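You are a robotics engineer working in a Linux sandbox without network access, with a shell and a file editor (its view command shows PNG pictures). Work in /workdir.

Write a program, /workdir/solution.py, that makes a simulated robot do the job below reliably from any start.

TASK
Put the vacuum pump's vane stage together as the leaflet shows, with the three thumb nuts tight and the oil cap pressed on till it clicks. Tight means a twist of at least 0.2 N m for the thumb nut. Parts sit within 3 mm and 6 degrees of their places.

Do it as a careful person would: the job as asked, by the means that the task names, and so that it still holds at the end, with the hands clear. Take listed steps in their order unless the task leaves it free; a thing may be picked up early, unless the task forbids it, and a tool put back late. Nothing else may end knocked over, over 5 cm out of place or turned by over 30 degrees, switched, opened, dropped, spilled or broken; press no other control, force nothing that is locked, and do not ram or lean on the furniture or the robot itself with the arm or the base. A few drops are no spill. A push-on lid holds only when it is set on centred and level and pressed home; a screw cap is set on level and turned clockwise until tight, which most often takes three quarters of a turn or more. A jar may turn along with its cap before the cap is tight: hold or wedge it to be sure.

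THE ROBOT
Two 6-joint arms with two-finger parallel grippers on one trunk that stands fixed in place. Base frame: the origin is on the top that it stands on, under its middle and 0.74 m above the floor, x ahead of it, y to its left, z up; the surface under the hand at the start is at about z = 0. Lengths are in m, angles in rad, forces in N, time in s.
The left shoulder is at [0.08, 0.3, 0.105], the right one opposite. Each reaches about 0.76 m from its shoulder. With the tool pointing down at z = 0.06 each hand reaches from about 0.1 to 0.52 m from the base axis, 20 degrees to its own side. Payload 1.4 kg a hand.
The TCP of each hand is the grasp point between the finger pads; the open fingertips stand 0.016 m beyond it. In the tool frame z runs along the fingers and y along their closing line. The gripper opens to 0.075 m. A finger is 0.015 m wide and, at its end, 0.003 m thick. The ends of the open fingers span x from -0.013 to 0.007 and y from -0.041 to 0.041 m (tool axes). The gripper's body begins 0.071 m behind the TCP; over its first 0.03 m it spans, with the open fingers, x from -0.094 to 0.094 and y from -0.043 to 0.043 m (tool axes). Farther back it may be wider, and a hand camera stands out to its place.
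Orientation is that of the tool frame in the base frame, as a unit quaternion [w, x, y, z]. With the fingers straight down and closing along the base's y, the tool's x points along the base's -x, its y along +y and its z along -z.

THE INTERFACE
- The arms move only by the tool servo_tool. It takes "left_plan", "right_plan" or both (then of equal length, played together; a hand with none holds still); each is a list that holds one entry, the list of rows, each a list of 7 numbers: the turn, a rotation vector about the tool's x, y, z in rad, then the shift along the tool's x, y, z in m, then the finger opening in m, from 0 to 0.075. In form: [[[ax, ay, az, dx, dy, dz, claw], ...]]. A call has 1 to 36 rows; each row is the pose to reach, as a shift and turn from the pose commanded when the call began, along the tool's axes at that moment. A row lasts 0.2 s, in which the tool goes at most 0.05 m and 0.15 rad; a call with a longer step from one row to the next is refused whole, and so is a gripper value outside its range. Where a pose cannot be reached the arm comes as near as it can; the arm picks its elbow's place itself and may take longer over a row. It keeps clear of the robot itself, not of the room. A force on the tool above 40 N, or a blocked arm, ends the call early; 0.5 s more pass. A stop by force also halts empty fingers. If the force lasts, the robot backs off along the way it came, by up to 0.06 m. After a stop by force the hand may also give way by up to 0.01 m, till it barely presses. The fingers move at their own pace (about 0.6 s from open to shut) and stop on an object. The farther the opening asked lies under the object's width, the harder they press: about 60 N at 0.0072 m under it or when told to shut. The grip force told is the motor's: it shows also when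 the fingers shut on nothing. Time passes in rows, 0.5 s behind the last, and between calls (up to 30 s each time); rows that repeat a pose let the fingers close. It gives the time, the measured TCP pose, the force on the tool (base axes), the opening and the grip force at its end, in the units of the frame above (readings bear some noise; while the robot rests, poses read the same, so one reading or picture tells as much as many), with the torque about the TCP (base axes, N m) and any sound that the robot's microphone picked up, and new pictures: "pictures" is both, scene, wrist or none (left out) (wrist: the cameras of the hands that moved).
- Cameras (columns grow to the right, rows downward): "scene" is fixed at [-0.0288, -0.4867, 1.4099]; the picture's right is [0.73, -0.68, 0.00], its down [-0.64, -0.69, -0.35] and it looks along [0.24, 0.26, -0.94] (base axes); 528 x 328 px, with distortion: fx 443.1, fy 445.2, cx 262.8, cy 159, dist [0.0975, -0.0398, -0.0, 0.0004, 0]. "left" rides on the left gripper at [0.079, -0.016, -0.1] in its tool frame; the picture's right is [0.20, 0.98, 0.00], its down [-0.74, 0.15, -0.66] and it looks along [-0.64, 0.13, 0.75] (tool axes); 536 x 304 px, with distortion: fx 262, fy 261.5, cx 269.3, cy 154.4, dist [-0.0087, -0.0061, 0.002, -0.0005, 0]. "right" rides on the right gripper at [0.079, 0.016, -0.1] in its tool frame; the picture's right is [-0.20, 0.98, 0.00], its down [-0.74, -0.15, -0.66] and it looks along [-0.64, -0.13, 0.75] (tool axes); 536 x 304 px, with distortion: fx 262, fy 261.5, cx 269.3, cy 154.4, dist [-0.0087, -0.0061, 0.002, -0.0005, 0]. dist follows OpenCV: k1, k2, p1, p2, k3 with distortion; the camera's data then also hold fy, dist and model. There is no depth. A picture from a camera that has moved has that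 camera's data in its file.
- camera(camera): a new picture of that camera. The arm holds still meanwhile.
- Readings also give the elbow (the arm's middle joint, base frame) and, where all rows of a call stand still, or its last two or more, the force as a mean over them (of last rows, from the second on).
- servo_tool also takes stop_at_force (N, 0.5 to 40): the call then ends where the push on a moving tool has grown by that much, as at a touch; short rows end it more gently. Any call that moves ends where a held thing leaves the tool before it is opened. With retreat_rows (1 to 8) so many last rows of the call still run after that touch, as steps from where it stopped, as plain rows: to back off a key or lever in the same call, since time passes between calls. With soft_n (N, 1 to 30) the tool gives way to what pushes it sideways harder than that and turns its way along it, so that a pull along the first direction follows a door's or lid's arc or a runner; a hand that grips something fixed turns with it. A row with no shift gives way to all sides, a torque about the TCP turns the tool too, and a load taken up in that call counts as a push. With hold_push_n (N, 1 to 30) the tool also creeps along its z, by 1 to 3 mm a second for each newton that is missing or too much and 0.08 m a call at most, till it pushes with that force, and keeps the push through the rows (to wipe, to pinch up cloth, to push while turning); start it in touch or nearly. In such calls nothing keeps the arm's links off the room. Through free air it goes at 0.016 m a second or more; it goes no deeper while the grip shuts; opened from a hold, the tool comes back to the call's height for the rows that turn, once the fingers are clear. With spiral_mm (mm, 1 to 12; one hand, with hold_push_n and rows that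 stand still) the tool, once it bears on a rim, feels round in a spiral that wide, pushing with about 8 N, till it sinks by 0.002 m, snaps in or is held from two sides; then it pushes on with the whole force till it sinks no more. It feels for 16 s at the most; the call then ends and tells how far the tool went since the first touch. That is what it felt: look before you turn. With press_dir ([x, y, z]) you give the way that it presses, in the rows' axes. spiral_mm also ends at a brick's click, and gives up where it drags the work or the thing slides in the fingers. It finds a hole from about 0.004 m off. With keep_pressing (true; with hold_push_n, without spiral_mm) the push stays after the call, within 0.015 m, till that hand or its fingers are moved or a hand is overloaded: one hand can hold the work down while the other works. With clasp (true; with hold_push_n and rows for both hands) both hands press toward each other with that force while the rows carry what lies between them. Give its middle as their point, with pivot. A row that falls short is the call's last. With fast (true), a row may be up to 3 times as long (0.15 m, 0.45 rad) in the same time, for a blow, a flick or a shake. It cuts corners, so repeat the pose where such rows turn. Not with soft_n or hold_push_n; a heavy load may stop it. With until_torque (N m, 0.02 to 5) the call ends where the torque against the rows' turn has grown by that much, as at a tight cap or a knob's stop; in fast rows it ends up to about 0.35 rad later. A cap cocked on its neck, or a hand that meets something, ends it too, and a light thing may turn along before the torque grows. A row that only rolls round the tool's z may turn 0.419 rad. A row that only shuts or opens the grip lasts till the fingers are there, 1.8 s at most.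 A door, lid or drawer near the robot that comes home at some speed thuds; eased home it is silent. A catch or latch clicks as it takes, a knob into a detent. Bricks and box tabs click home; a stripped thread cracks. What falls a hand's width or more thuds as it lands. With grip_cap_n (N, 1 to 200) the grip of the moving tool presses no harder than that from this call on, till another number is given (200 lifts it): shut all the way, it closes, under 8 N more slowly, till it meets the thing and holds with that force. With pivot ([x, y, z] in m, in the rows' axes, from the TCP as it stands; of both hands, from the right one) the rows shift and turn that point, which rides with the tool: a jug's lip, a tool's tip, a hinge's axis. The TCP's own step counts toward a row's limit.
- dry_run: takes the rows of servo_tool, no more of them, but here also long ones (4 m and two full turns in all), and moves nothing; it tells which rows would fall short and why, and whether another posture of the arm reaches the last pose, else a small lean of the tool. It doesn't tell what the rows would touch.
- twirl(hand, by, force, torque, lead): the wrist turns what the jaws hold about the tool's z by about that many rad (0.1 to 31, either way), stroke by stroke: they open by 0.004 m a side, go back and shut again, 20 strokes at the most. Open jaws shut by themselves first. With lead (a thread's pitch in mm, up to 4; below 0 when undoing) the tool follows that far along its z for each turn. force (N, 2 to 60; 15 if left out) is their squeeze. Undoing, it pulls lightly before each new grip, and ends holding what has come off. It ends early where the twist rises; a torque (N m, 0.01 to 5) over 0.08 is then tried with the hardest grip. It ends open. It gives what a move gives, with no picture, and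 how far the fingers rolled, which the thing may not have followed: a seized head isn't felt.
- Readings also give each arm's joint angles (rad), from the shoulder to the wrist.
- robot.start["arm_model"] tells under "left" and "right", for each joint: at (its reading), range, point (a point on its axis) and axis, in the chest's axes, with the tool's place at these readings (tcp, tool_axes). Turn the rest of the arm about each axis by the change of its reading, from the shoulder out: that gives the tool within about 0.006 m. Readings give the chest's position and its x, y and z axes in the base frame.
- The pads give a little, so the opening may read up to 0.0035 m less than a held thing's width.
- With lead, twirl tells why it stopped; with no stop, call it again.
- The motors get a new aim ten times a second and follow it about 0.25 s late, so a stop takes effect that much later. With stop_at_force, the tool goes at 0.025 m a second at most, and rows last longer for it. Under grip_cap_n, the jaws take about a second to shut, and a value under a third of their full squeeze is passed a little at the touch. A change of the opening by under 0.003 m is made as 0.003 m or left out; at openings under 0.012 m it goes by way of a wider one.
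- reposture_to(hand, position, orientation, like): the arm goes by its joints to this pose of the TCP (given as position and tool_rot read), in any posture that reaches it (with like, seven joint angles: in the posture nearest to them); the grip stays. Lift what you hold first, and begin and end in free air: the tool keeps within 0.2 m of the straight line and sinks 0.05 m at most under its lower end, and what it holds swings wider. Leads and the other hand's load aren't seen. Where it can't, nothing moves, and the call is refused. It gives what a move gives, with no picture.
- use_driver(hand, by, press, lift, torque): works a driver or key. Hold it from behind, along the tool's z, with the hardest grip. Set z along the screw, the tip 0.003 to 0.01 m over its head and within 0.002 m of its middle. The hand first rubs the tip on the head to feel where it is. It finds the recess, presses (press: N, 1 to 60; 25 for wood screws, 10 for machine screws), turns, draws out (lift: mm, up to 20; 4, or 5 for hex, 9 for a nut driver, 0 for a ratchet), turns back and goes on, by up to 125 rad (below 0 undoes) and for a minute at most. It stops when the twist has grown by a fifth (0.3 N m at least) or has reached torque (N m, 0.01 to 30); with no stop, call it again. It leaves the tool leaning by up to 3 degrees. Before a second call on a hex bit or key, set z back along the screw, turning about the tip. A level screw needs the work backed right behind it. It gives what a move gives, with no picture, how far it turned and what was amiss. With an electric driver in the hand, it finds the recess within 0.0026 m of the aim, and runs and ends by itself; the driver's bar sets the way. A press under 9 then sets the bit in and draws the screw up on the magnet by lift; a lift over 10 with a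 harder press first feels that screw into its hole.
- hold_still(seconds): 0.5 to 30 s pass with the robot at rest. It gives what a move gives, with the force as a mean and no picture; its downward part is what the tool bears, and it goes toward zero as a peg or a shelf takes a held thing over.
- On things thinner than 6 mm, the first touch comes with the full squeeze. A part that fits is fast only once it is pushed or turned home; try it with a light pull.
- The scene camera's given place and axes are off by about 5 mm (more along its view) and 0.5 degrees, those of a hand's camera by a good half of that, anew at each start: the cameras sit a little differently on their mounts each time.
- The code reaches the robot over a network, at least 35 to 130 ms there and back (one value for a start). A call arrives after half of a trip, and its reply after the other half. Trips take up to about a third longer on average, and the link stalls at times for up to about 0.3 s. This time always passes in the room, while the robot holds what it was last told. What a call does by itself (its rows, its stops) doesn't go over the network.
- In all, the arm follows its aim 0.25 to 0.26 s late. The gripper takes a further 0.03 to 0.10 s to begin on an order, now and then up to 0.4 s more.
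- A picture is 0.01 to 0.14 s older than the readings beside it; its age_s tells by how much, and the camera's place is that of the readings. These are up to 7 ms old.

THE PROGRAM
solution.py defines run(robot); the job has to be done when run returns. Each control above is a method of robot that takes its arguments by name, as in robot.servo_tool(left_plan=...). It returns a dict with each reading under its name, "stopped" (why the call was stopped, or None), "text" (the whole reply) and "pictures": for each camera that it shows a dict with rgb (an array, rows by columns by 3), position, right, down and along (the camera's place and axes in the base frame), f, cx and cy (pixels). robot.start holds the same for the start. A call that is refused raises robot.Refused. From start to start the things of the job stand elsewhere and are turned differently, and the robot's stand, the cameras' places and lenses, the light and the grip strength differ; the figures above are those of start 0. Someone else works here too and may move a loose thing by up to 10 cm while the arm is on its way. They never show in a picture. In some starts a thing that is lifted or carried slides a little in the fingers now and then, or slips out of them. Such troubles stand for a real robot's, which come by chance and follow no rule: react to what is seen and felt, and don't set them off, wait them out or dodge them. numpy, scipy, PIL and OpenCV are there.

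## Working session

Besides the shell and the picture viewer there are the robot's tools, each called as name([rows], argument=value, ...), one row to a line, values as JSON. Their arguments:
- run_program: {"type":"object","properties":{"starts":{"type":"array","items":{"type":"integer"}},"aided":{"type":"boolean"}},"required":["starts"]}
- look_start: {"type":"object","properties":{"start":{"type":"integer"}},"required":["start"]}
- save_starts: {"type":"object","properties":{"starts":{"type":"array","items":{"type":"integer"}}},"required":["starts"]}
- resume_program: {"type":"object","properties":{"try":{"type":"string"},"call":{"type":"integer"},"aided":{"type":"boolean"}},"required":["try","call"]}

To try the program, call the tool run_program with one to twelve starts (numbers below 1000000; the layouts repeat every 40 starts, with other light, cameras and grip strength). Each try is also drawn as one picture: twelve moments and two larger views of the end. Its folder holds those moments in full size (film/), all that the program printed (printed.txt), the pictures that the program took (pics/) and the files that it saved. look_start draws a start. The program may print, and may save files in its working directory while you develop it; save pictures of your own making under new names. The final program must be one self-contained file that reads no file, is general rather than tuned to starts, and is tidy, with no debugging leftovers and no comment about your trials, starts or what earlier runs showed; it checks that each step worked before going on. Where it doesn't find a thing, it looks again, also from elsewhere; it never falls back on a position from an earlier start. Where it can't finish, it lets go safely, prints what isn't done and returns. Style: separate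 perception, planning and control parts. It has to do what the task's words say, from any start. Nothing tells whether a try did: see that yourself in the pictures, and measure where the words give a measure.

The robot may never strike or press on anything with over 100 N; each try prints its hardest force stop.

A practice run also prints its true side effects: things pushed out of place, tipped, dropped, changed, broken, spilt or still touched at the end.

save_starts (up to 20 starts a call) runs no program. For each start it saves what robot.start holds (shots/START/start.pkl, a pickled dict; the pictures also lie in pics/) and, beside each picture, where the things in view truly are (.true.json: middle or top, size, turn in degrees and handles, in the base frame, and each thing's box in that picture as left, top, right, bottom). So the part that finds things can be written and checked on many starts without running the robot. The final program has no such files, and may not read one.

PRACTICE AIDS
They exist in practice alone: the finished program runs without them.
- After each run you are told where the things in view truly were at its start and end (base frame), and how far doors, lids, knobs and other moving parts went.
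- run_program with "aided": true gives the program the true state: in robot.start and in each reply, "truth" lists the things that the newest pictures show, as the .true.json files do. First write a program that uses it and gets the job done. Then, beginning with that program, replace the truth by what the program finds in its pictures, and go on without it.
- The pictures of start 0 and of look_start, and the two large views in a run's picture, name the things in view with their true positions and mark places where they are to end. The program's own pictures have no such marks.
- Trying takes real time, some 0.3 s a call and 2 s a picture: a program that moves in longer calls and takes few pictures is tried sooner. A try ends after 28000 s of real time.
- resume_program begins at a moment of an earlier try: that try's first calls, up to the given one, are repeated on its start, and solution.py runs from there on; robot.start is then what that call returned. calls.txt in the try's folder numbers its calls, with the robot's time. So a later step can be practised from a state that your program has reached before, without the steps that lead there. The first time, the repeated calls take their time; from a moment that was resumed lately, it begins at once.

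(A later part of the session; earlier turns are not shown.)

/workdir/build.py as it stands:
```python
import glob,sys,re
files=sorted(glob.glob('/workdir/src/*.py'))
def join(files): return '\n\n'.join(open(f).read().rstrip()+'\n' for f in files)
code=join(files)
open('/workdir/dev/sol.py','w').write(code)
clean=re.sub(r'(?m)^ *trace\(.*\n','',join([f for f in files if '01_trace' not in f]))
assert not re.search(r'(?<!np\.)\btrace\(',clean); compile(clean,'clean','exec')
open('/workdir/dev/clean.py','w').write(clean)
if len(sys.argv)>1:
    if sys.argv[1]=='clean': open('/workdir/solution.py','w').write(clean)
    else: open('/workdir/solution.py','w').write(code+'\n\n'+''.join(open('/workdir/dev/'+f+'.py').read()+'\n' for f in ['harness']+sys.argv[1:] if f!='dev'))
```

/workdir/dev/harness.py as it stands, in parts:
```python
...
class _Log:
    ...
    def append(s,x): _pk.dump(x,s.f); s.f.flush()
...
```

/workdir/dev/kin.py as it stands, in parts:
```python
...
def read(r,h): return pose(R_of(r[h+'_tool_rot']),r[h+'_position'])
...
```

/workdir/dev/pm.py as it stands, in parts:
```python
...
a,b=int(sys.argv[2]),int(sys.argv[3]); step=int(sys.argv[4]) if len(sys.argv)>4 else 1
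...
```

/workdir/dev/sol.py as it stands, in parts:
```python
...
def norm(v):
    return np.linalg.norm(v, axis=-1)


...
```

```bash
cd /workdir && grep -n -A14 "^def .*colour\|def mask\|^def brown\|^brown" solution.py | head -70; ls runs/064_start754/pics | sed -n '1,8p'; ls runs/064_start754/pics | wc -l; cat runs/064_start754/pics/$(ls runs/064_start754/pics | grep json | sed -n 50p) | head -c 900; cat dev/pm.py
```

```text
536:def any_colour(r, g, b):
537-    return r >= 0
538-
539-
540-def brass(r, g, b):
541-    return (g > 1.18 * b) & (r > g) & (g > 0.7 * r)
542-
543-
544-def red(r, g, b):
545-    return r > 1.3 * g
546-
547-
548:def brown(r, g, b):
549-    return r > 1.16 * g
550-
551-
552-def glinting(r, g, b):
553-    """Thin streaks that are brighter than what lies beside them."""
554-    return g > 1.15 * cv2.morphologyEx(g, cv2.MORPH_OPEN, np.ones((13, 13)))
555-
556-
557-class Kind:
558-    """A kind of thing.
559-    turns: the turns about its axis that change nothing. Each of them repeats the given grips.
560-    sweeps: grips that may also begin off its middle, so that the fingers draw it out of a tight spot.
561-    falls: the tilts and rolls in which it may lie after a fall; reversible: its two ends are alike.
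562-    topples: the tilts and rolls from which it tips back upright when it is let go.
--
829:    def mask(self, colour):
830-        return colour(*cv2.split(cv2.GaussianBlur(self.rgb, (0, 0), 1.0))).astype(np.uint8)
831-
832-    def shows_colour(self, colour, spots, share=0.7):
833-        """Whether a share of some spots, given in the camera's frame, have a colour close by."""
834-        u, v = np.moveaxis(np.clip(self.project(spots) + 0.5, 0, self.size - 1).astype(int), -1, 0)
835-        return cv2.dilate(self.mask(colour), np.ones((5, 5)))[v, u].mean(-1) > share
836-
837-    def nearest_edges(self, uv, normals, reach):
838-        """The offset of the best edge along each normal, and its weight from 0 (none) to 1."""
839-        offsets = np.arange(-reach - 1, reach + 1.01, 0.5)
840-        beside = np.c_[-normals[:, 1], normals[:, 0]]
841-        line = uv[:, None] + offsets[:, None] * normals[:, None]
842-        profile = sum(self.sample(self.channels, line + k * beside[:, None], cv2.INTER_CUBIC) for k in (-1, 0, 1)) / 3
843-        slope = norm(profile[:, 2:] - profile[:, :-2])
000_left.json
000_left.png
000_right.json
000_right.png
000_scene.json
000_scene.png
004_left.json
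004_left.png
430
{"position": [0.3071, -0.2171, 0.1245], "right": [-0.9881, 0.119, 0.0968], "down": [0.1414, 0.4618, 0.8757], "along": [0.0594, 0.879, -0.4731], "f": 262.0, "cx": 269.3, "cy": 154.4, "fy": 261.5, "dist": [-0.0087, -0.0061, 0.002, -0.0005, 0], "model": "radial", "age_s": 0.022}import glob,cv2,numpy as np,os,sys
r,_,st=sys.argv[1].partition(':'); d=glob.glob(f'/workdir/runs/{int(r):03d}_start{st}')[0]
a,b=int(sys.argv[2]),int(sys.argv[3]); step=int(sys.argv[4]) if len(sys.argv)>4 else 1
fs=sorted(glob.glob(d+'/pics/*.png'),key=lambda f:int(os.path.basename(f).split('_')[0]))
sel=[f for f in fs if a<=int(os.path.basename(f).split('_')[0])<=b and 'scene' not in f][::step][:16]
ims=[]
for f in sel:
    im=cv2.resize(cv2.imread(f),(375,213),interpolation=cv2.INTER_AREA); n,h=os.path.basename(f).split('_'); cv2.putText(im,n+h[0],(5,205),0,0.7,(0,0,255),2); ims.append(im)
while len(ims)%4: ims.append(ims[0]*0)
cv2.imwrite('/workdir/tmp/a.png',np.vstack([np.hstack(ims[i:i+4]) for i in range(0,len(ims),4)]))
```

```bash
cd /workdir && cat > dev/stage.py <<'EOF'
"""For each try of a run: the last wrist picture in which four brown vane ends show around the shaft (before the cover)."""
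import glob,cv2,numpy as np,os,sys,json
ims=[]
for d in sorted(glob.glob(f'/workdir/runs/{int(sys.argv[1]):03d}_start*'),key=lambda d:int(d.split('start')[-1])):
    fs=sorted((f for f in glob.glob(d+'/pics/*.png') if 'scene' not in f),key=lambda f:int(os.path.basename(f).split('_')[0]))
    best=None
    for f in fs[len(fs)//8:len(fs)*4//5]:
        im=cv2.imread(f); b,g,r=cv2.split(cv2.GaussianBlur(im.astype(np.float32),(0,0),1))
        m=((r>1.25*g)&(r<2.2*g)&(g>1.05*b)&(r>35)).astype(np.uint8)
        n,_,st,c=cv2.connectedComponentsWithStats(m)
        ok=[i for i in range(1,n) if 12<st[i,4]<700]
        for i in ok:
            near=[j for j in ok if np.linalg.norm(c[j]-c[i])<110]
            if len(near)==4:
                s=np.linalg.svd(c[near]-c[near].mean(0))[1]
                if s[1]>0.5*s[0] and s[0]>28 and (best is None or s[1]>0.8*best[2]): best=(f,c[near].mean(0),s[1])
    out=np.zeros((250,370,3),np.uint8)
    if best:
        im=cv2.imread(best[0]); out=cv2.resize(cv2.getRectSubPix(im,(222,150),tuple(map(float,best[1]))),(370,250))
    cv2.putText(out,d.split('start')[-1]+' '+(os.path.basename(best[0])[:5] if best else ''),(5,240),0,0.7,(0,0,255),2); ims.append(out)
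while len(ims)%4: ims.append(ims[0]*0)
cv2.imwrite('/workdir/tmp/a.png',np.vstack([np.hstack(ims[i:i+4]) for i in range(0,len(ims),4)]))
EOF
python dev/stage.py 64
```

```text
(no output)
```

View /workdir/tmp/a.png

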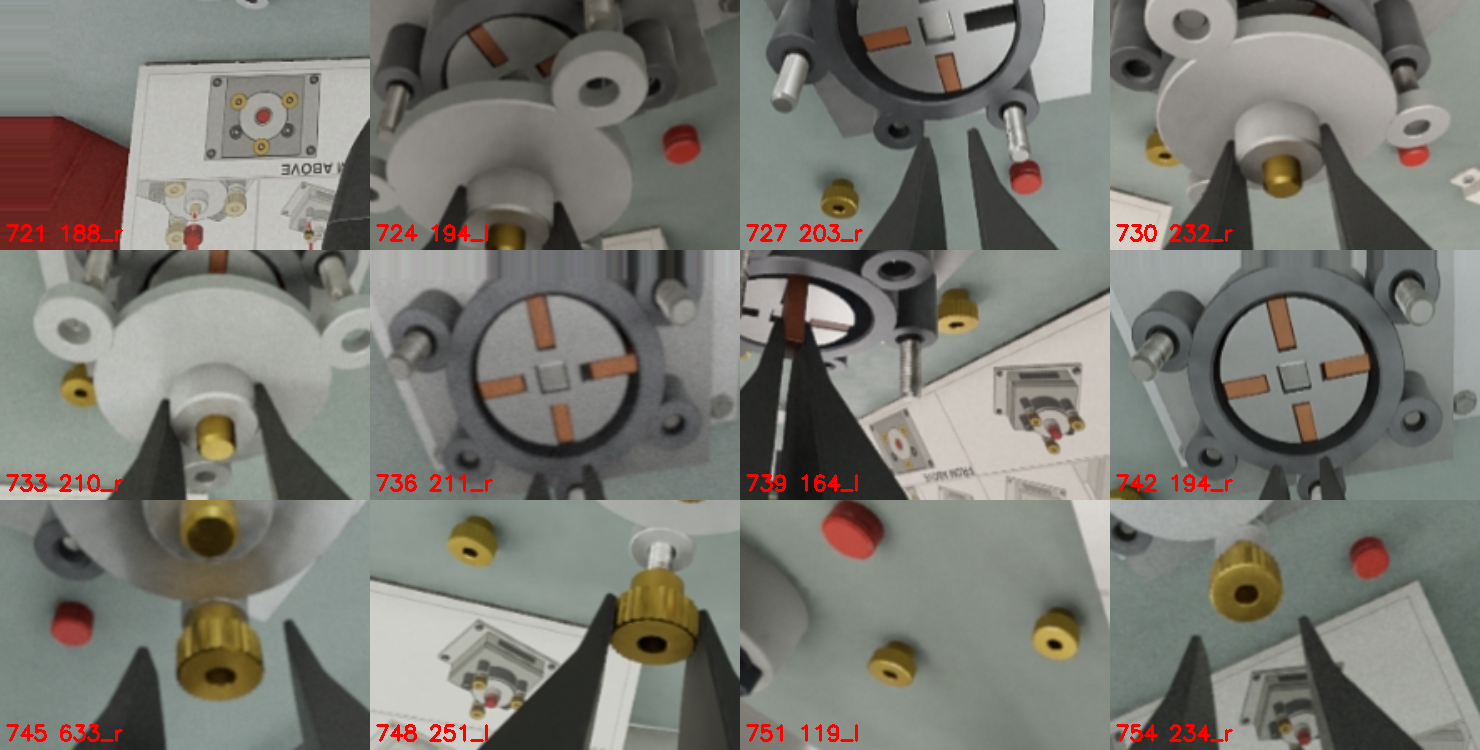

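```bash
cd /workdir && python - <<'EOF'
s=open('dev/stage.py').read()
s=s.replace("m=((r>1.25*g)&(r<2.2*g)&(g>1.05*b)&(r>35)).astype(np.uint8)","m=cv2.morphologyEx(((r>1.33*g)&(r<2.1*g)&(g>1.15*b)&(g<1.9*b)&(r>40)).astype(np.uint8),cv2.MORPH_OPEN,np.ones((3,3)))")
s=s.replace("s[1]>0.5*s[0] and s[0]>28 and (best is None or s[1]>0.8*best[2])","s[1]>0.45*s[0] and s[0]>20 and st[near,4].min()>0.25*st[near,4].max() and (best is None or s[1]>0.8*best[2])")
open('dev/stage.py','w').write(s)
EOF
python dev/stage.py 64
```

```text
(no output)
```

View /workdir/tmp/a.png

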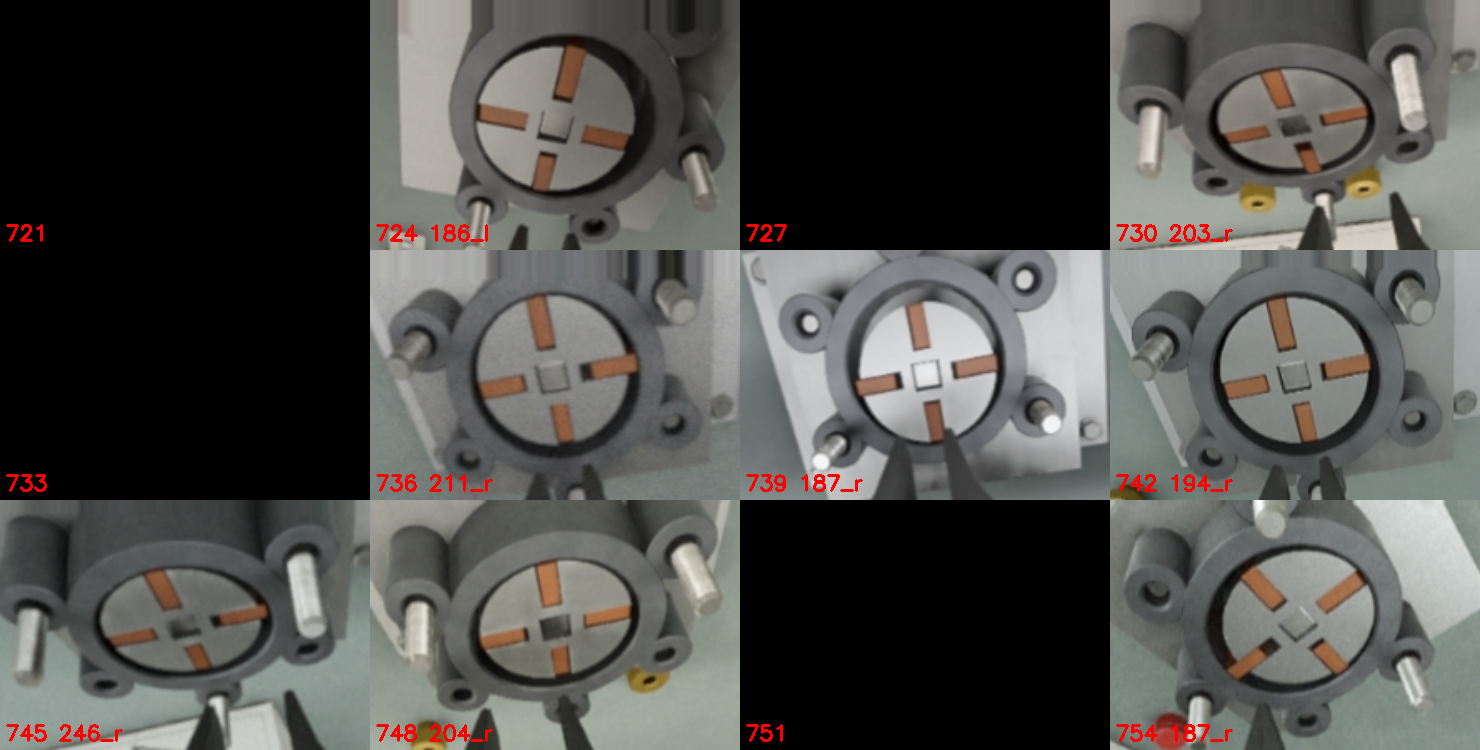

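```bash
cd /workdir && python dev/pm.py 64:727 200 232 2 && cp tmp/a.png tmp/b.png && python dev/pm.py 64:751 190 300 5
```

```text
(no output)
```

View /workdir/tmp/b.png

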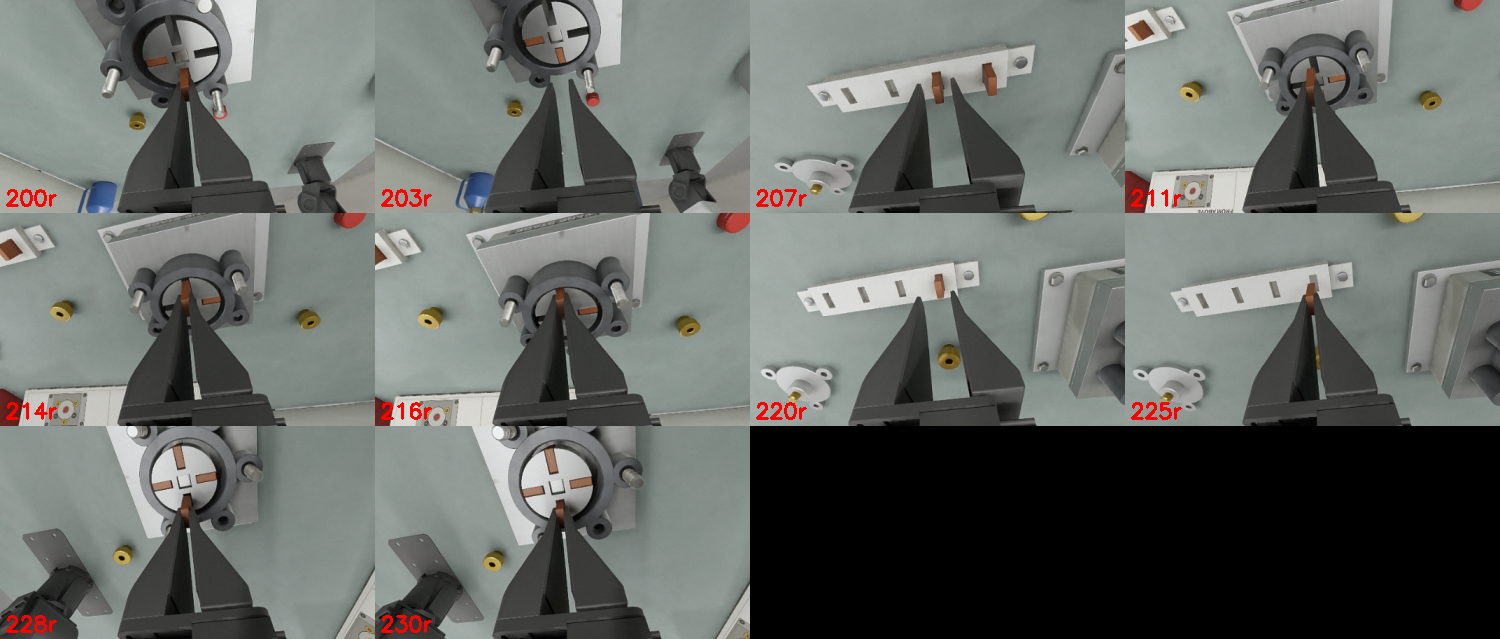

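View /workdir/tmp/a.png

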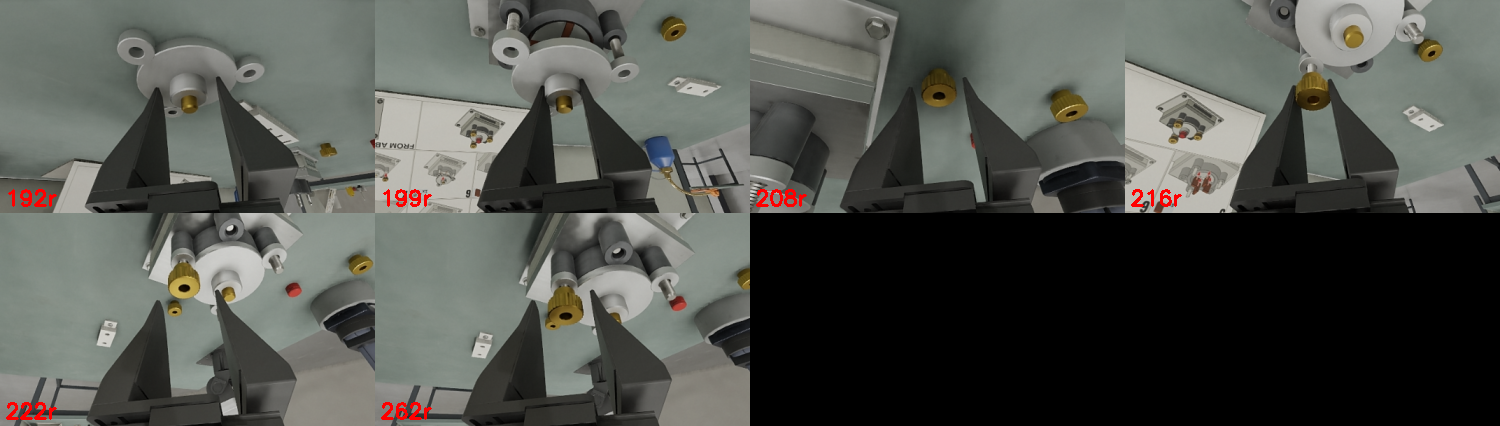

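```bash
cd /workdir && python dev/pm.py 64:727 231 237 1 && cp tmp/a.png tmp/b.png && python dev/pm.py 64:751 183 190 1 && python - <<'EOF'
import cv2,numpy as np
cv2.imwrite('/workdir/tmp/b.png',np.vstack([cv2.imread('/workdir/tmp/b.png'),cv2.imread('/workdir/tmp/a.png')]))
EOF
ls runs/064_start754/pics | grep png | grep -v scene | sed 's/.png//' | tr '\n' ' ' | cut -c600-; echo; python dev/pm.py 64:754 188 260 3
```

```text
30_right 132_right 134_right 136_right 139_right 140_right 142_right 143_right 144_right 145_right 148_right 150_right 152_right 154_right 155_right 158_right 159_right 160_right 162_right 164_right 166_right 168_right 170_right 171_right 173_right 174_right 175_right 176_right 179_right 180_right 182_right 183_right 186_right 187_right 190_right 192_right 194_right 198_right 201_right 204_right 206_right 209_right 210_right 212_right 213_right 214_right 215_right 216_right 217_right 220_right 222_right 224_right 226_right 227_right 229_right 231_right 232_right 234_right 235_right 237_right 243_right 249_right 256_right 263_right 269_right 276_right 282_right 289_right 295_right 302_right 308_right 315_right 332_right 336_right 338_right 340_right 341_right 343_right 344_right 346_right 349_right 350_right 352_right 357_right 364_right 370_right 377_right 383_right 389_right 396_right 402_right 409_right 415_right 421_right 428_right 435_right 441_right 443_right 445_right 447_right 449_right 455_right 456_right 458_right 460_right 462_right 467_right 469_right 471_right 473_right 477_right 479_right 482_right 485_right 487_right 488_right 490_right 491_right 492_right 494_right 495_right 497_right 502_right 509_right 511_right 516_right 522_right 529_right 535_right 541_right 547_right 554_right 560_right 566_right 573_right 581_right 584_right 585_right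 590_right 592_right 593_right 600_right 603_right 606_right 608_right 610_right 612_right 613_right 615_right 616_right 617_right 618_right 621_right 623_right 
```

View /workdir/tmp/b.png

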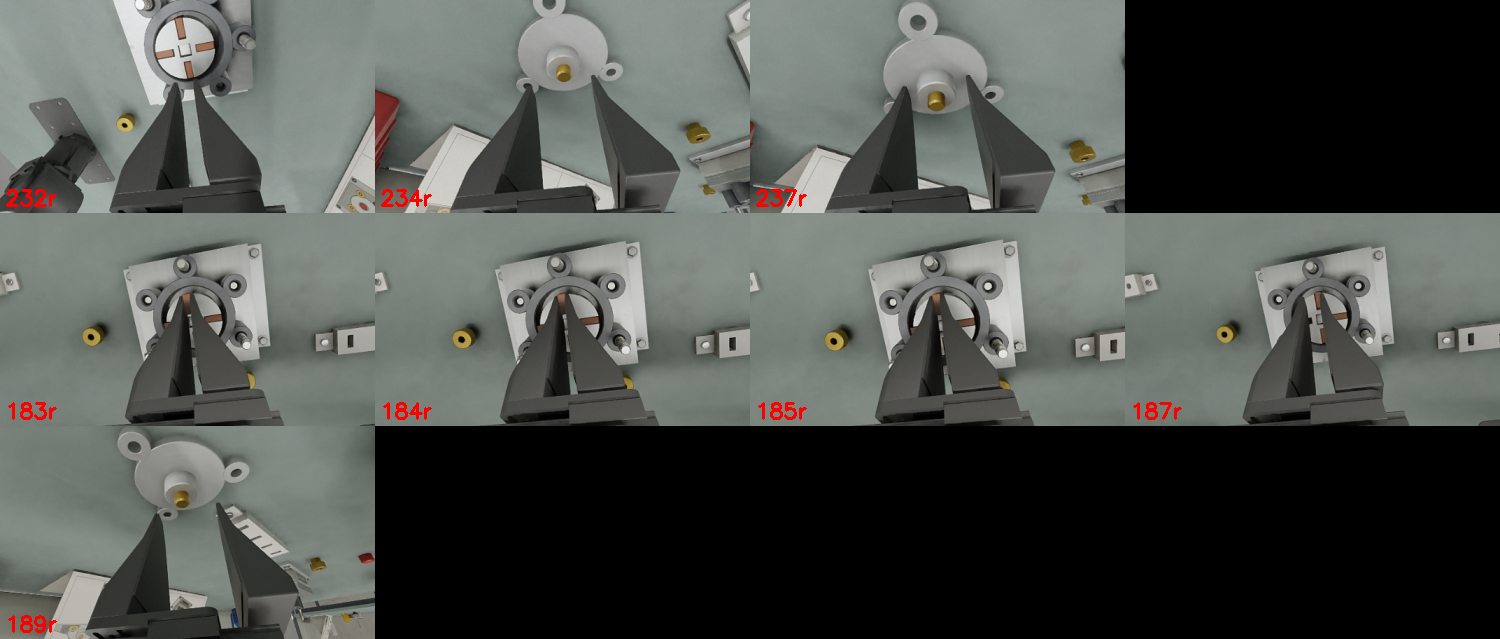

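View /workdir/tmp/a.png

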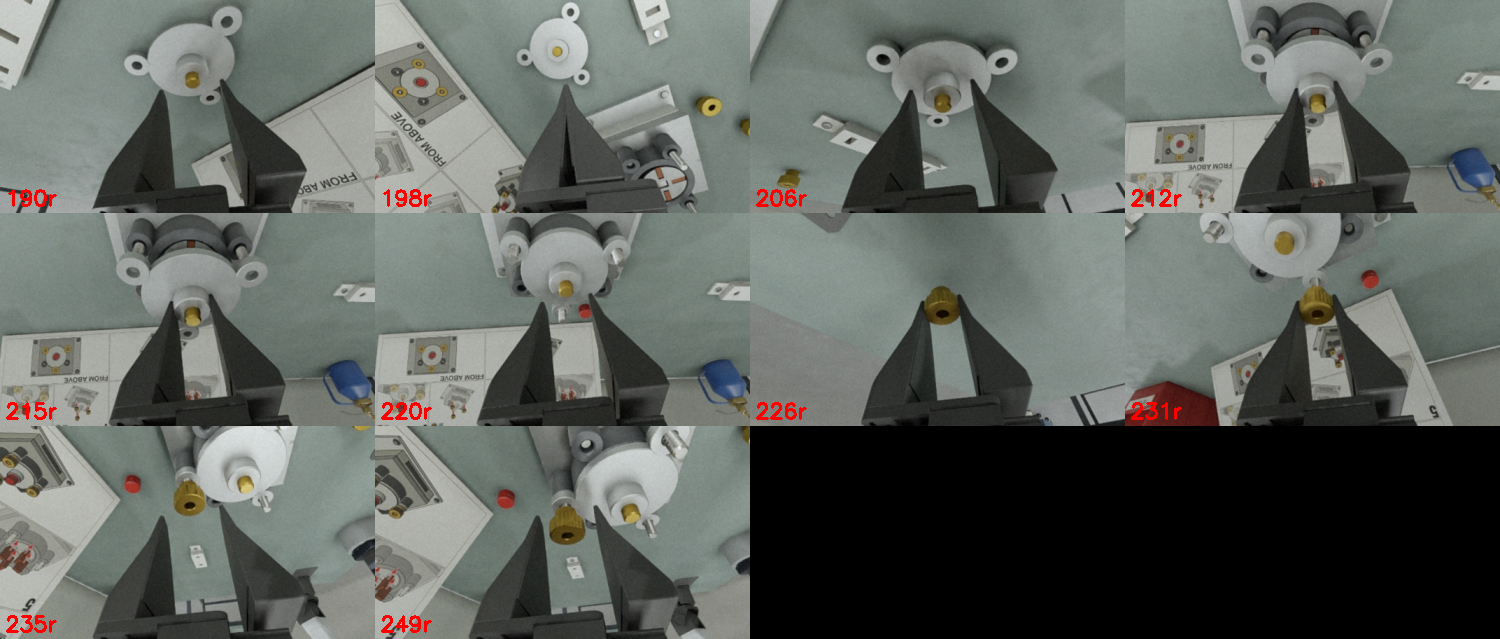

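```bash
cd /workdir && python dev/pm.py 64:751 166 182 1 && python - <<'EOF'
import cv2
im=cv2.imread('/workdir/tmp/a.png'); cv2.imwrite('/workdir/tmp/b.png',im[:639])
EOF
python dev/pm.py 64:754 441 487 1; sed -n 385,432p runs/064_start754/calls.txt | awk '{printf "%s:%s:%s  ", $1,$2,$4}'
```

```text
385:984.8:servo_tool  386:985.8:reposture_to  387:987.8:servo_tool  388:988.4:dry_run  389:988.6:dry_run  390:988.9:dry_run  391:992.3:servo_tool  392:993.3:reposture_to  393:995.1:servo_tool  394:996.1:reposture_to  395:997.0:servo_tool  396:997.9:reposture_to  397:998.7:servo_tool  398:999.7:reposture_to  399:1000.5:servo_tool  400:1001.5:reposture_to  401:1003.4:servo_tool  402:1005.6:servo_tool  403:1006.2:dry_run  404:1008.4:servo_tool  405:1010.0:servo_tool  406:1011.0:reposture_to  407:1012.0:servo_tool  408:1013.0:reposture_to  409:1014.0:servo_tool  410:1015.0:reposture_to  411:1015.9:servo_tool  412:1016.9:reposture_to  413:1018.9:servo_tool  414:1020.9:servo_tool  415:1021.4:dry_run  416:1026.3:servo_tool  417:1027.2:reposture_to  418:1029.6:servo_tool  419:1031.1:servo_tool  420:1033.3:servo_tool  421:1036.9:reposture_to  422:1040.0:servo_tool  423:1040.8:reposture_to  424:1042.8:servo_tool  425:1044.6:servo_tool  426:1047.9:servo_tool  427:1049.5:reposture_to  428:1054.3:servo_tool  429:1056.0:reposture_to  430:1056.0:dry_run  431:1062.0:servo_tool  432:1063.0:reposture_to  
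```

View /workdir/tmp/b.png

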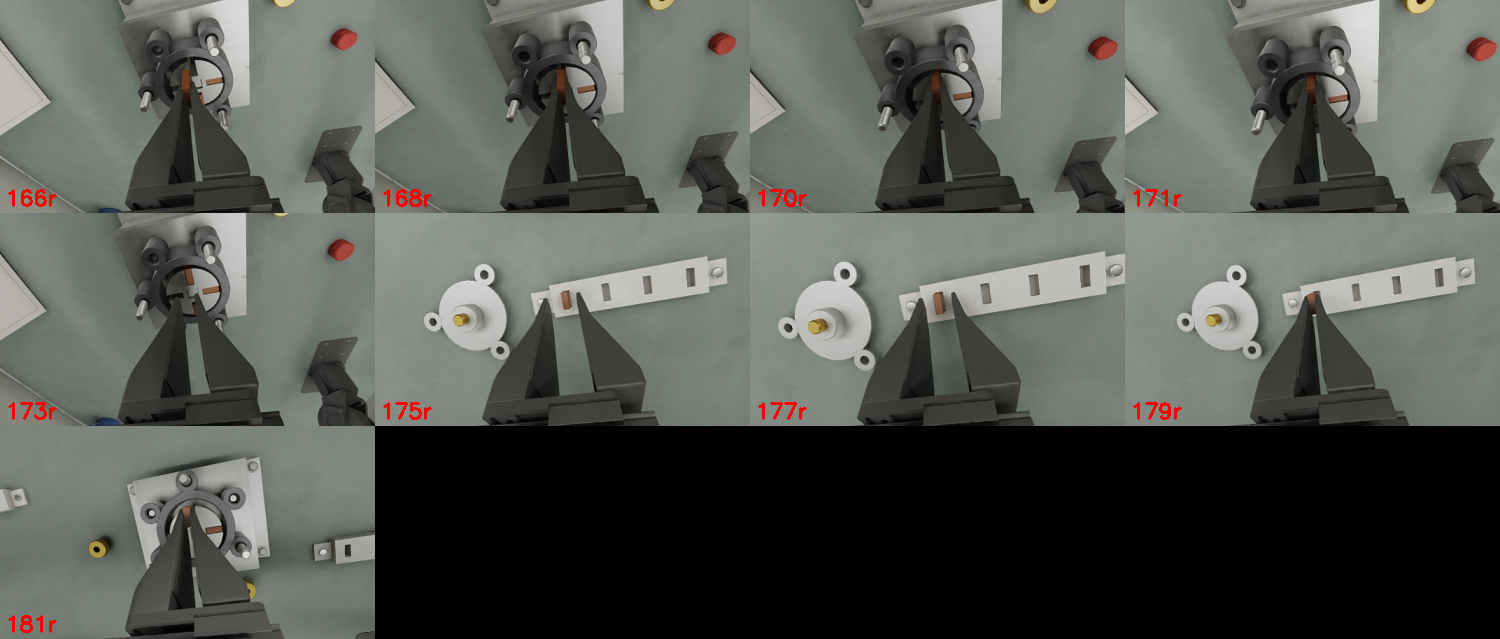

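View /workdir/tmp/a.png

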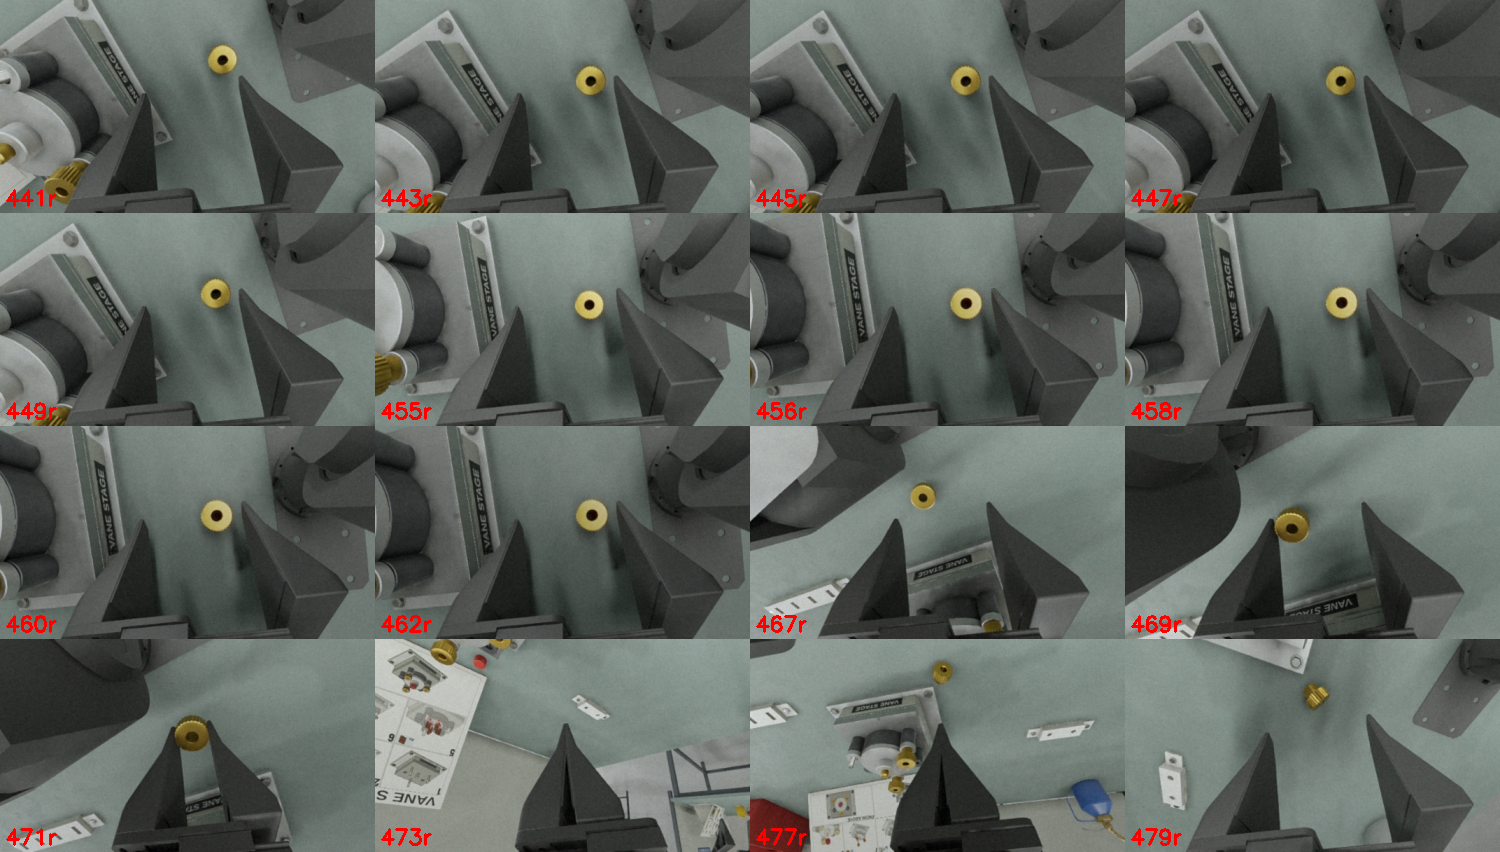

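```bash
cd /workdir && python build.py full && grep -n "stopped" solution.py | head -20 && sed -n '/^class Arm/,/^# =====/p' tmp/solution_064.py
```

```text
1839:        if reply.get("stopped") or any("out of reach" in key for key in reply):
1841:        empty = self.hand.gap < 0.5 * self.hand.held_gap or "left the tool" in str(reply["stopped"])
2559:            known=('stopped','text','time_s','pictures','truth','chest position','chest axes')
2561:            say(f"  {name} {h} rows {len(k.get(h+'_plan',[[]])[0])} t {r.get('time_s')} gap {r.get(h+'_finger_gap')} F {r.get(h+'_ft_force')} M {r.get(h+'_ft_torque')}",r.get('stopped') or '',extra or '')
class Arm:
    """Turns joint paths into rows for one arm, and passes what it is told on to the world."""

    def __init__(self, robot, world, hand):
        self.robot, self.world, self.hand, self.name = robot, world, hand, hand.name
        self.lag, self.command, self.opening, self.clicked = Lag(hand), None, WIDE_OPEN, False
        self.take(robot.hold_still(seconds=0.5))

    def take(self, reply):
        """Passes a reply's readings and pictures on to the world."""
        self.reply = reply
        self.clicked |= any(sound in str(reply.get("heard")) for sound in ("snap", "click"))
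        for hand in self.world.hands.values():
            hand.moved_to(read_joints(reply, hand))
            hand.gap = reply[hand.name + "_finger_gap"]
        if reply.get("stopped") or any("out of reach" in key for key in reply):
            self.command = None
        empty = self.hand.gap < 0.5 * self.hand.held_gap or "left the tool" in str(reply["stopped"])
        if self.hand.held is not None and empty:
            self.world.lose(self.hand.held)
            raise Slip("it slipped out of the fingers")
        if self.name in (reply.get("pictures") or {}):
            self.world.look(self.hand, reply["pictures"][self.name])

    def anchor(self):
        """Makes the commanded pose, which the rows count from, a known one."""
        T = self.hand.chain.tool(self.lag.aim(self.hand.q))
        x, y, z, w = Rotation.from_matrix(T[:3, :3]).as_quat().tolist()
        with contextlib.suppress(self.robot.Refused):
            self.take(self.robot.reposture_to(hand=self.name, position=T[:3, 3].tolist(), orientation=[w, x, y, z]))
        self.command = T

    def send(self, aims, look=False, openings=None, **options):
        """Runs through the joint aims, one row each, with more rows where a step is too long."""
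        if self.command is None:
            self.anchor()
        chain = self.hand.chain
        openings = np.broadcast_to(self.opening if openings is None else openings, len(aims))
        rows, last = [], self.command
        for T, opening in zip(chain.tool(np.asarray(aims)), openings):
            step = untwist(inverse(last) @ T)
            count = int(max(norm(step[:3]) / 0.148, norm(step[3:]) / 0.049)) + 1
            rows += [(last @ twist(step * k / count), float(opening)) for k in range(1, count + 1)]
            last = T
        self.opening = float(openings[-1])
        while rows and self.command is not None:
            now, rows = rows[:36], rows[36:]
            plan = [[*untwist(inverse(self.command) @ T).tolist(), opening] for T, opening in now]
            self.command = now[-1][0]
            self.take(self.robot.servo_tool(**{self.name + "_plan": [plan]}, **options,
                                            pictures="wrist" if look and not rows else "none"))
        return self.command is not None

    def paced(self, path, stride):
        """The path cut into rows of even length that start and end gently."""
        T = self.hand.chain.tool(path)
        turn = np.arccos(np.clip((np.einsum("nij,nij->n", T[1:, :3, :3], T[:-1, :3, :3]) - 1) / 2, -1, 1))
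        along = np.r_[0, np.cumsum(np.maximum(norm(np.diff(T[:, :3, 3], axis=0)) / stride, turn / 0.125))]
        marks = np.cumsum(np.r_[0.5, np.ones(max(0, int(np.ceil(along[-1] - 1)))), 0.5])
        return np.array([np.interp(marks / marks[-1] * along[-1], along, joint) for joint in path.T]).T

    def follow(self, path, stride=0.04, look=False, learn=True, **options):
        """Follows a path of joint vectors that begins where the arm is."""
        start = self.hand.q
        marks = self.paced(np.asarray(path), stride)
        steps = np.diff(marks, axis=0, prepend=start[None])
        heading = np.clip(steps / 0.0008, -1, 1)
        aims = self.lag.aim(np.r_[[start], marks, marks[-1:], marks[-1:]],
                            np.r_[heading[:1], heading, heading[-1:], 0 * heading[:1]])
        done = self.send(np.clip(aims, JOINT_LOW + 0.003, JOINT_HIGH - 0.003), look, **options)
        miss = self.hand.q - marks[-1]
        far = abs(marks[-1] - start).max() > 0.4
        if done and learn:
            driven = (abs(heading[-1]) == 1) & (abs(marks[-1] - start) > 0.004) & (abs(miss) < 0.02)
            self.lag.learn(miss, heading[-1], driven, 0.01 if far else 0.004)
        if far or learn and abs(miss).max() > 0.015:
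            self.command = None
        return done

    def line_to(self, tool):
        """The path that takes the true tool straight to a pose."""
        start = self.hand.pose()
        step = untwist(inverse(start) @ tool)
        count = int(max(norm(step[:3]) / 0.1, norm(step[3:]) / 0.01)) + 1
        path = self.hand.joints_for(np.array([start @ twist(step * k / count) for k in range(1, count + 1)]))
        if joint_margin(path).min() < -0.04:
            raise Trouble("the arm cannot reach that pose")
        return np.r_[[self.hand.q], path]

    def move(self, tool, stride=0.012, **options):
        return self.follow(self.line_to(tool), stride, **options)

    def nudge(self, tool, point, tolerance, **options):
        """Corrects a small miss of a point that rides with the tool. Each joint that moves comes to
        rest a little at random, so only those move that are worth it."""
        hand = self.hand
        change = tool @ inverse(hand.pose())
        miss = np.r_[untwist(change)[:3], apply(change, point[None])[0] - point] / tolerance
        if norm(miss) > 6:
            return self.move(tool, **options)
        J = hand.chain.jacobian(hand.q + hand.error(hand.q), point) / tolerance[:, None]
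        choices = []
        for moving in itertools.product((0, 1), repeat=6):
            A = J * moving
            step = np.linalg.solve(A.T @ A + np.eye(6) / 0.05 ** 2, A.T @ miss)
            outside = max(0.0, -joint_margin(hand.q + step))
            choices.append((np.sum((A @ step - miss) ** 2) + np.sum((A * SCATTER) ** 2) + 1e3 * outside, step))
        return self.follow([hand.q, hand.q + min(choices[1:], key=lambda choice: choice[0])[1]], **options)

    def rise(self, height, **options):
        return self.move(shift(0, 0, height) @ self.hand.pose(), **options)

    def can_follow(self, path, opening):
        """Asks the robot whether it would let the arm go along a path."""
        if self.command is None:
            self.anchor()
        tools = self.hand.chain.tool(self.lag.aim(path[np.linspace(0, len(path) - 1, min(len(path), 36)).astype(int)]))
        plan = np.array([[*untwist(inverse(self.command) @ T), opening] for T in tools])
        for last, turn in itertools.pairwise(plan[:, :3]):
            if norm(turn - last) > np.pi:  # past half a turn, keep going the same way round
                turn *= 1 - 2 * np.pi / norm(turn)
        with contextlib.suppress(self.robot.Refused):
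            return "fall short" not in self.robot.dry_run(**{self.name + "_plan": [plan.tolist()]})["text"]
        return False

    def press(self, force):
        """Pushes straight down with a force, or as much of it as the wrist bears, by aiming each joint
        past its place. Then it lets up again."""
        hand = self.hand
        torque = hand.chain.jacobian(hand.q + hand.error(hand.q), hand.pose()[:3, 3])[5] * -force
        torque *= min(1.0, 0.33 / abs(torque / STIFFNESS).max())
        shares = np.r_[np.linspace(0, 1, 7)[1:], 1, 1, 1][:, None]
        self.send(self.lag.aim(hand.q + shares * torque / STIFFNESS, np.clip(torque, -1, 1)))
        self.rest(rows=2, look=True)

    def wring(self, path, torque, briskly):
        """Turns what the fingers hold clockwise along a path: briskly till it gets stiff, then in ever
        smaller steps till it withstands a torque at rest. Returns the most that it withstood."""
        hand, withstood = self.hand, [0.0]
        if briskly and self.follow(path, learn=False, until_torque=0.35):
            return 0.0
        fine = np.insert(path, range(1, len(path)), (path[1:] + path[:-1]) / 2, axis=0)
        k = norm(fine - hand.q).argmin()
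        while withstood[-1] < torque and k < len(fine) - 1:
            k = min(k + 1 + int(14 * (torque - withstood[-1])) * (len(withstood) > 1), len(fine) - 1)
            self.send([self.lag.aim(fine[k], np.clip((fine[k] - fine[k - 1]) / 0.002, -1, 1))] * 3)
            wound_up = yaw_of(hand.chain.tool(hand.q) @ inverse(hand.chain.tool(fine[k]))) * STIFFNESS[5]
            withstood.append(min(self.reply[self.name + "_ft_torque"][2], wound_up + 0.1))
        return max(withstood)

    def is_gripping(self):
        return self.opening == 0 and self.hand.gap > 0.002

    def shut_on(self, width):
        self.rest(0.0, rows=4)
        if abs(self.hand.gap + MM - width) > 3 * MM:
            raise Trouble("the fingers missed it")

    def open_by(self, width):
        self.rest(min(self.hand.gap + width, WIDE_OPEN), rows=3)

    def feel_in(self, force, radius):
        """Presses down and feels round in a spiral till the held thing sinks."""
        still, down = [[0.0] * 6 + [self.opening]] * 2, (-self.hand.pose()[2, :3]).tolist()
        reply = self.robot.servo_tool(**{self.name + "_plan": [still]}, hold_push_n=force, spiral_mm=radius / MM,
                                      press_dir=down, pictures="wrist")
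        self.command = None
        self.take(reply)

    def rest(self, opening=None, rows=1, look=False, **options):
        """Stays put, perhaps to move the fingers or to take a picture."""
        return self.send([self.lag.aim(self.hand.q)] * rows, look, opening, **options)


# ======================================================================================
```

run_program(starts=[754], aided=true)

```text
start 754: the program ran to its end; ended at 900 s after 336 calls; force stops 0; side effects: vp vane0 on the floor; picture: runs/065_start754/film.png
truly, at the start (base frame, m): slotted rotor middle [0.103, -0.163, 0.014], turned -80.0 degrees; stator ring middle [0.341, -0.096, 0.014], turned 63.0 degrees; vane middle [0.23, -0.483, 0.018], turned 0.0 degrees; vane middle [0.23, -0.521, 0.018], turned 0.0 degrees; vane middle [0.23, -0.559, 0.018], turned 0.0 degrees; vane middle [0.23, -0.597, 0.018], turned 0.0 degrees; end cover middle [0.343, -0.498, 0.016], turned 132.0 degrees; thumb nut middle [0.064, -0.478, 0.011], turned -69.0 degrees; thumb nut middle [0.147, -0.28, 0.011], turned 28.0 degrees; oil cap middle [0.433, -0.252, 0.008], turned 34.0 degrees; leaflet middle [0.583, -0.426, 0.133], turned -84.0 degrees; oil can middle [0.66, 0.2, 0.093], turned -75.0 degrees
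truly, at the end (base frame, m): slotted rotor middle [0.297, -0.3, 0.066], turned 0.0 degrees; stator ring middle [0.309, -0.3, 0.066], turned -90.0 degrees; end cover middle [0.343, -0.498, 0.016], turned 132.0 degrees; thumb nut middle [0.198, -0.34, 0.011], turned 113.0 degrees; thumb nut middle [0.064, -0.478, 0.011], turned -69.0 degrees; thumb nut middle [0.147, -0.28, 0.011], turned 28.0 degrees; oil cap middle [0.433, -0.252, 0.008], turned 34.0 degrees; leaflet middle [0.583, -0.426, 0.133], turned -84.0 degrees
vane: it slipped out of the fingers
vane: it slipped out of the fingers
File "solution.py", line 2215, in search
    raise Impasse("found no " + ", no ".join(kind.name for kind in kinds))
<run_path>.Impasse: found no vane

Not done: 1 x vane, 1 x end cover, 3 x thumb nut, 1 x oil cap.
```

```bash
cd /workdir && ls runs/065_start754 | head -30; cat dev/tr | head -30; dev/tr 65:754 | grep -n -i -E "slip|trouble|lose|lost|pick|rearr|grip" | head -60 | cut -c1-200
```

```text
calls.pkl
calls.txt
cp106.pkl
cp122.pkl
cp155.pkl
cp24.pkl
cp46.pkl
cp63.pkl
cp78.pkl
cp92.pkl
events.pkl
film
film.png
pics
printed.txt
solution.py
trace.txt
#!/bin/bash
# usage: tr run[:start] [from] [to] [v|m]
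r=${1%%:*}; s=${1#*:}; [ "$s" = "$1" ] && s='*'
f=$(ls -d /workdir/runs/$(printf %03d $r)_start$s | head -1)/trace.txt
awk -F'[][]' -v a=${2:-0} -v b=${3:-99999} '/^\[[0-9]+\]/{n=$2} n>=a&&n<=b' $f | if [ "$4" = v ]; then cat; elif [ "$4" = m ]; then grep -v "     see "; else grep -v -e "     see " -e "servo_tool.*\]  $" -e reposture; fi | cut -c1-${COLS:-200}
16:[26] grip dowel pin right yaw 90 pitch 10 10 8 aside 0.0 open 24 room 8 0.03
17:[27] at grip [-0.84  0.86  0.16  2.42 -3.05  5.12]
18:[27] at grip [-0.84  0.86  0.16  7.96 -2.86 34.61]
19:[29] at grip [ 0.05 -0.32  0.06 -2.86 -0.98 -1.48]
20:[30] at grip [-0.64  1.03  0.21  3.14  2.09  3.72]
21:[31] at grip [ 0.21 -0.02  0.32 -2.1  -1.87 -1.53]
22:[32] at grip [-0.57  0.8   0.44  1.82  1.26  2.51]
37:[47] grip dowel pin right yaw 30 pitch 9 10 8 aside 0.0 open 24 room 9 0.03
38:[48] at grip [-0.08 -0.74  0.35 -3.91 -1.17 -4.28]
39:[48] at grip [-0.08 -0.74  0.35  0.59 -1.15 25.39]
40:[50] at grip [-0.09 -0.15  0.03 -0.28 -0.07 -0.06]
54:[64] grip rotor right yaw 39 pitch -10 -10 52 aside 0.0 open 68 room 1000 0.03
56:[67] at grip [-0.64  0.4  -0.34  1.44  0.64 -1.48]
57:[67] at grip [-0.64  0.4  -0.34 -3.56  0.99 28.1 ]
58:[69] at grip [-0.28  0.06  0.23  0.99 -0.04  0.16]
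69:[79] grip stator ring right yaw 93 pitch 20 20 11 aside 0.0 open 27 room 16 0.03
70:[80] at grip [-0.03 -0.77  0.56 -2.53  0.94 -1.68]
71:[80] at grip [-0.03 -0.77  0.56  7.42  1.09 26.62]
72:[82] at grip [ 0.09  0.29 -0.13  0.03 -0.61 -0.57]
84:[93] grip vane right yaw 0 pitch 10 10 6 aside 0.0 open 22 room 9 0.03
85:[94] at grip [-0.55  0.32 -1.05 -1.15  0.06 -2.25]
86:[94] at grip [-0.55  0.32 -1.05  3.92 -0.08 27.32]
87:[96] at grip [-0.06  0.19 -0.04 -0.11 -0.13 -0.44]
99:[107] grip vane right yaw 0 pitch 10 10 6 aside 0.0 open 22 room 9 0.03
100:[108] at grip [ 0.4   0.06 -0.6  -1.69 -0.87 -2.02]
101:[108] at grip [ 0.4   0.06 -0.6   3.31 -1.08 27.56]
102:[110] at grip [-0.03 -0.14  0.27  0.74 -0.08  1.55]
103:[111] at grip [ 0.2  -0.3   0.31  0.34 -0.32  0.08]
116:[123] grip vane right yaw 1 pitch 9 10 6 aside 0.0 open 22 room 9 0.03
117:[124] at grip [ 0.71 -0.35 -0.35 -2.81 -3.67 -0.9 ]
118:[124] at grip [ 0.71 -0.35 -0.35  1.89 -4.01 28.73]
119:[126] at grip [ 0.44 -0.04  0.14  0.24  0.32  0.23]
123:[129] TROUBLE it slipped out of the fingers
126:[141] grip vane right yaw 0 pitch 10 10 6 aside 0.0 open 22 room 9 0.03
127:[142] at grip [ 0.42  0.01 -0.5  -0.47 -2.26  0.24]
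128:[142] at grip [ 0.42  0.01 -0.5   4.53 -2.37 29.82]
129:[144] at grip [ 0.2   0.02  0.08 -0.47  0.02 -1.14]
142:[158] grip vane right yaw -8 pitch 35 -55 15 aside 0.0 open 28 room 5 0.03
143:[159] at grip [-0.21  0.06 -0.19  1.06  0.22  2.72]
144:[159] at grip [-0.21  0.06 -0.19 16.    0.25 24.  ]
145:[161] at grip [ 0.14 -0.09 -0.06 -1.33  0.24 -0.98]
146:[162] at grip [ 0.15  0.26 -0.6   0.14  0.24 -1.14]
150:[166] TROUBLE it slipped out of the fingers
```

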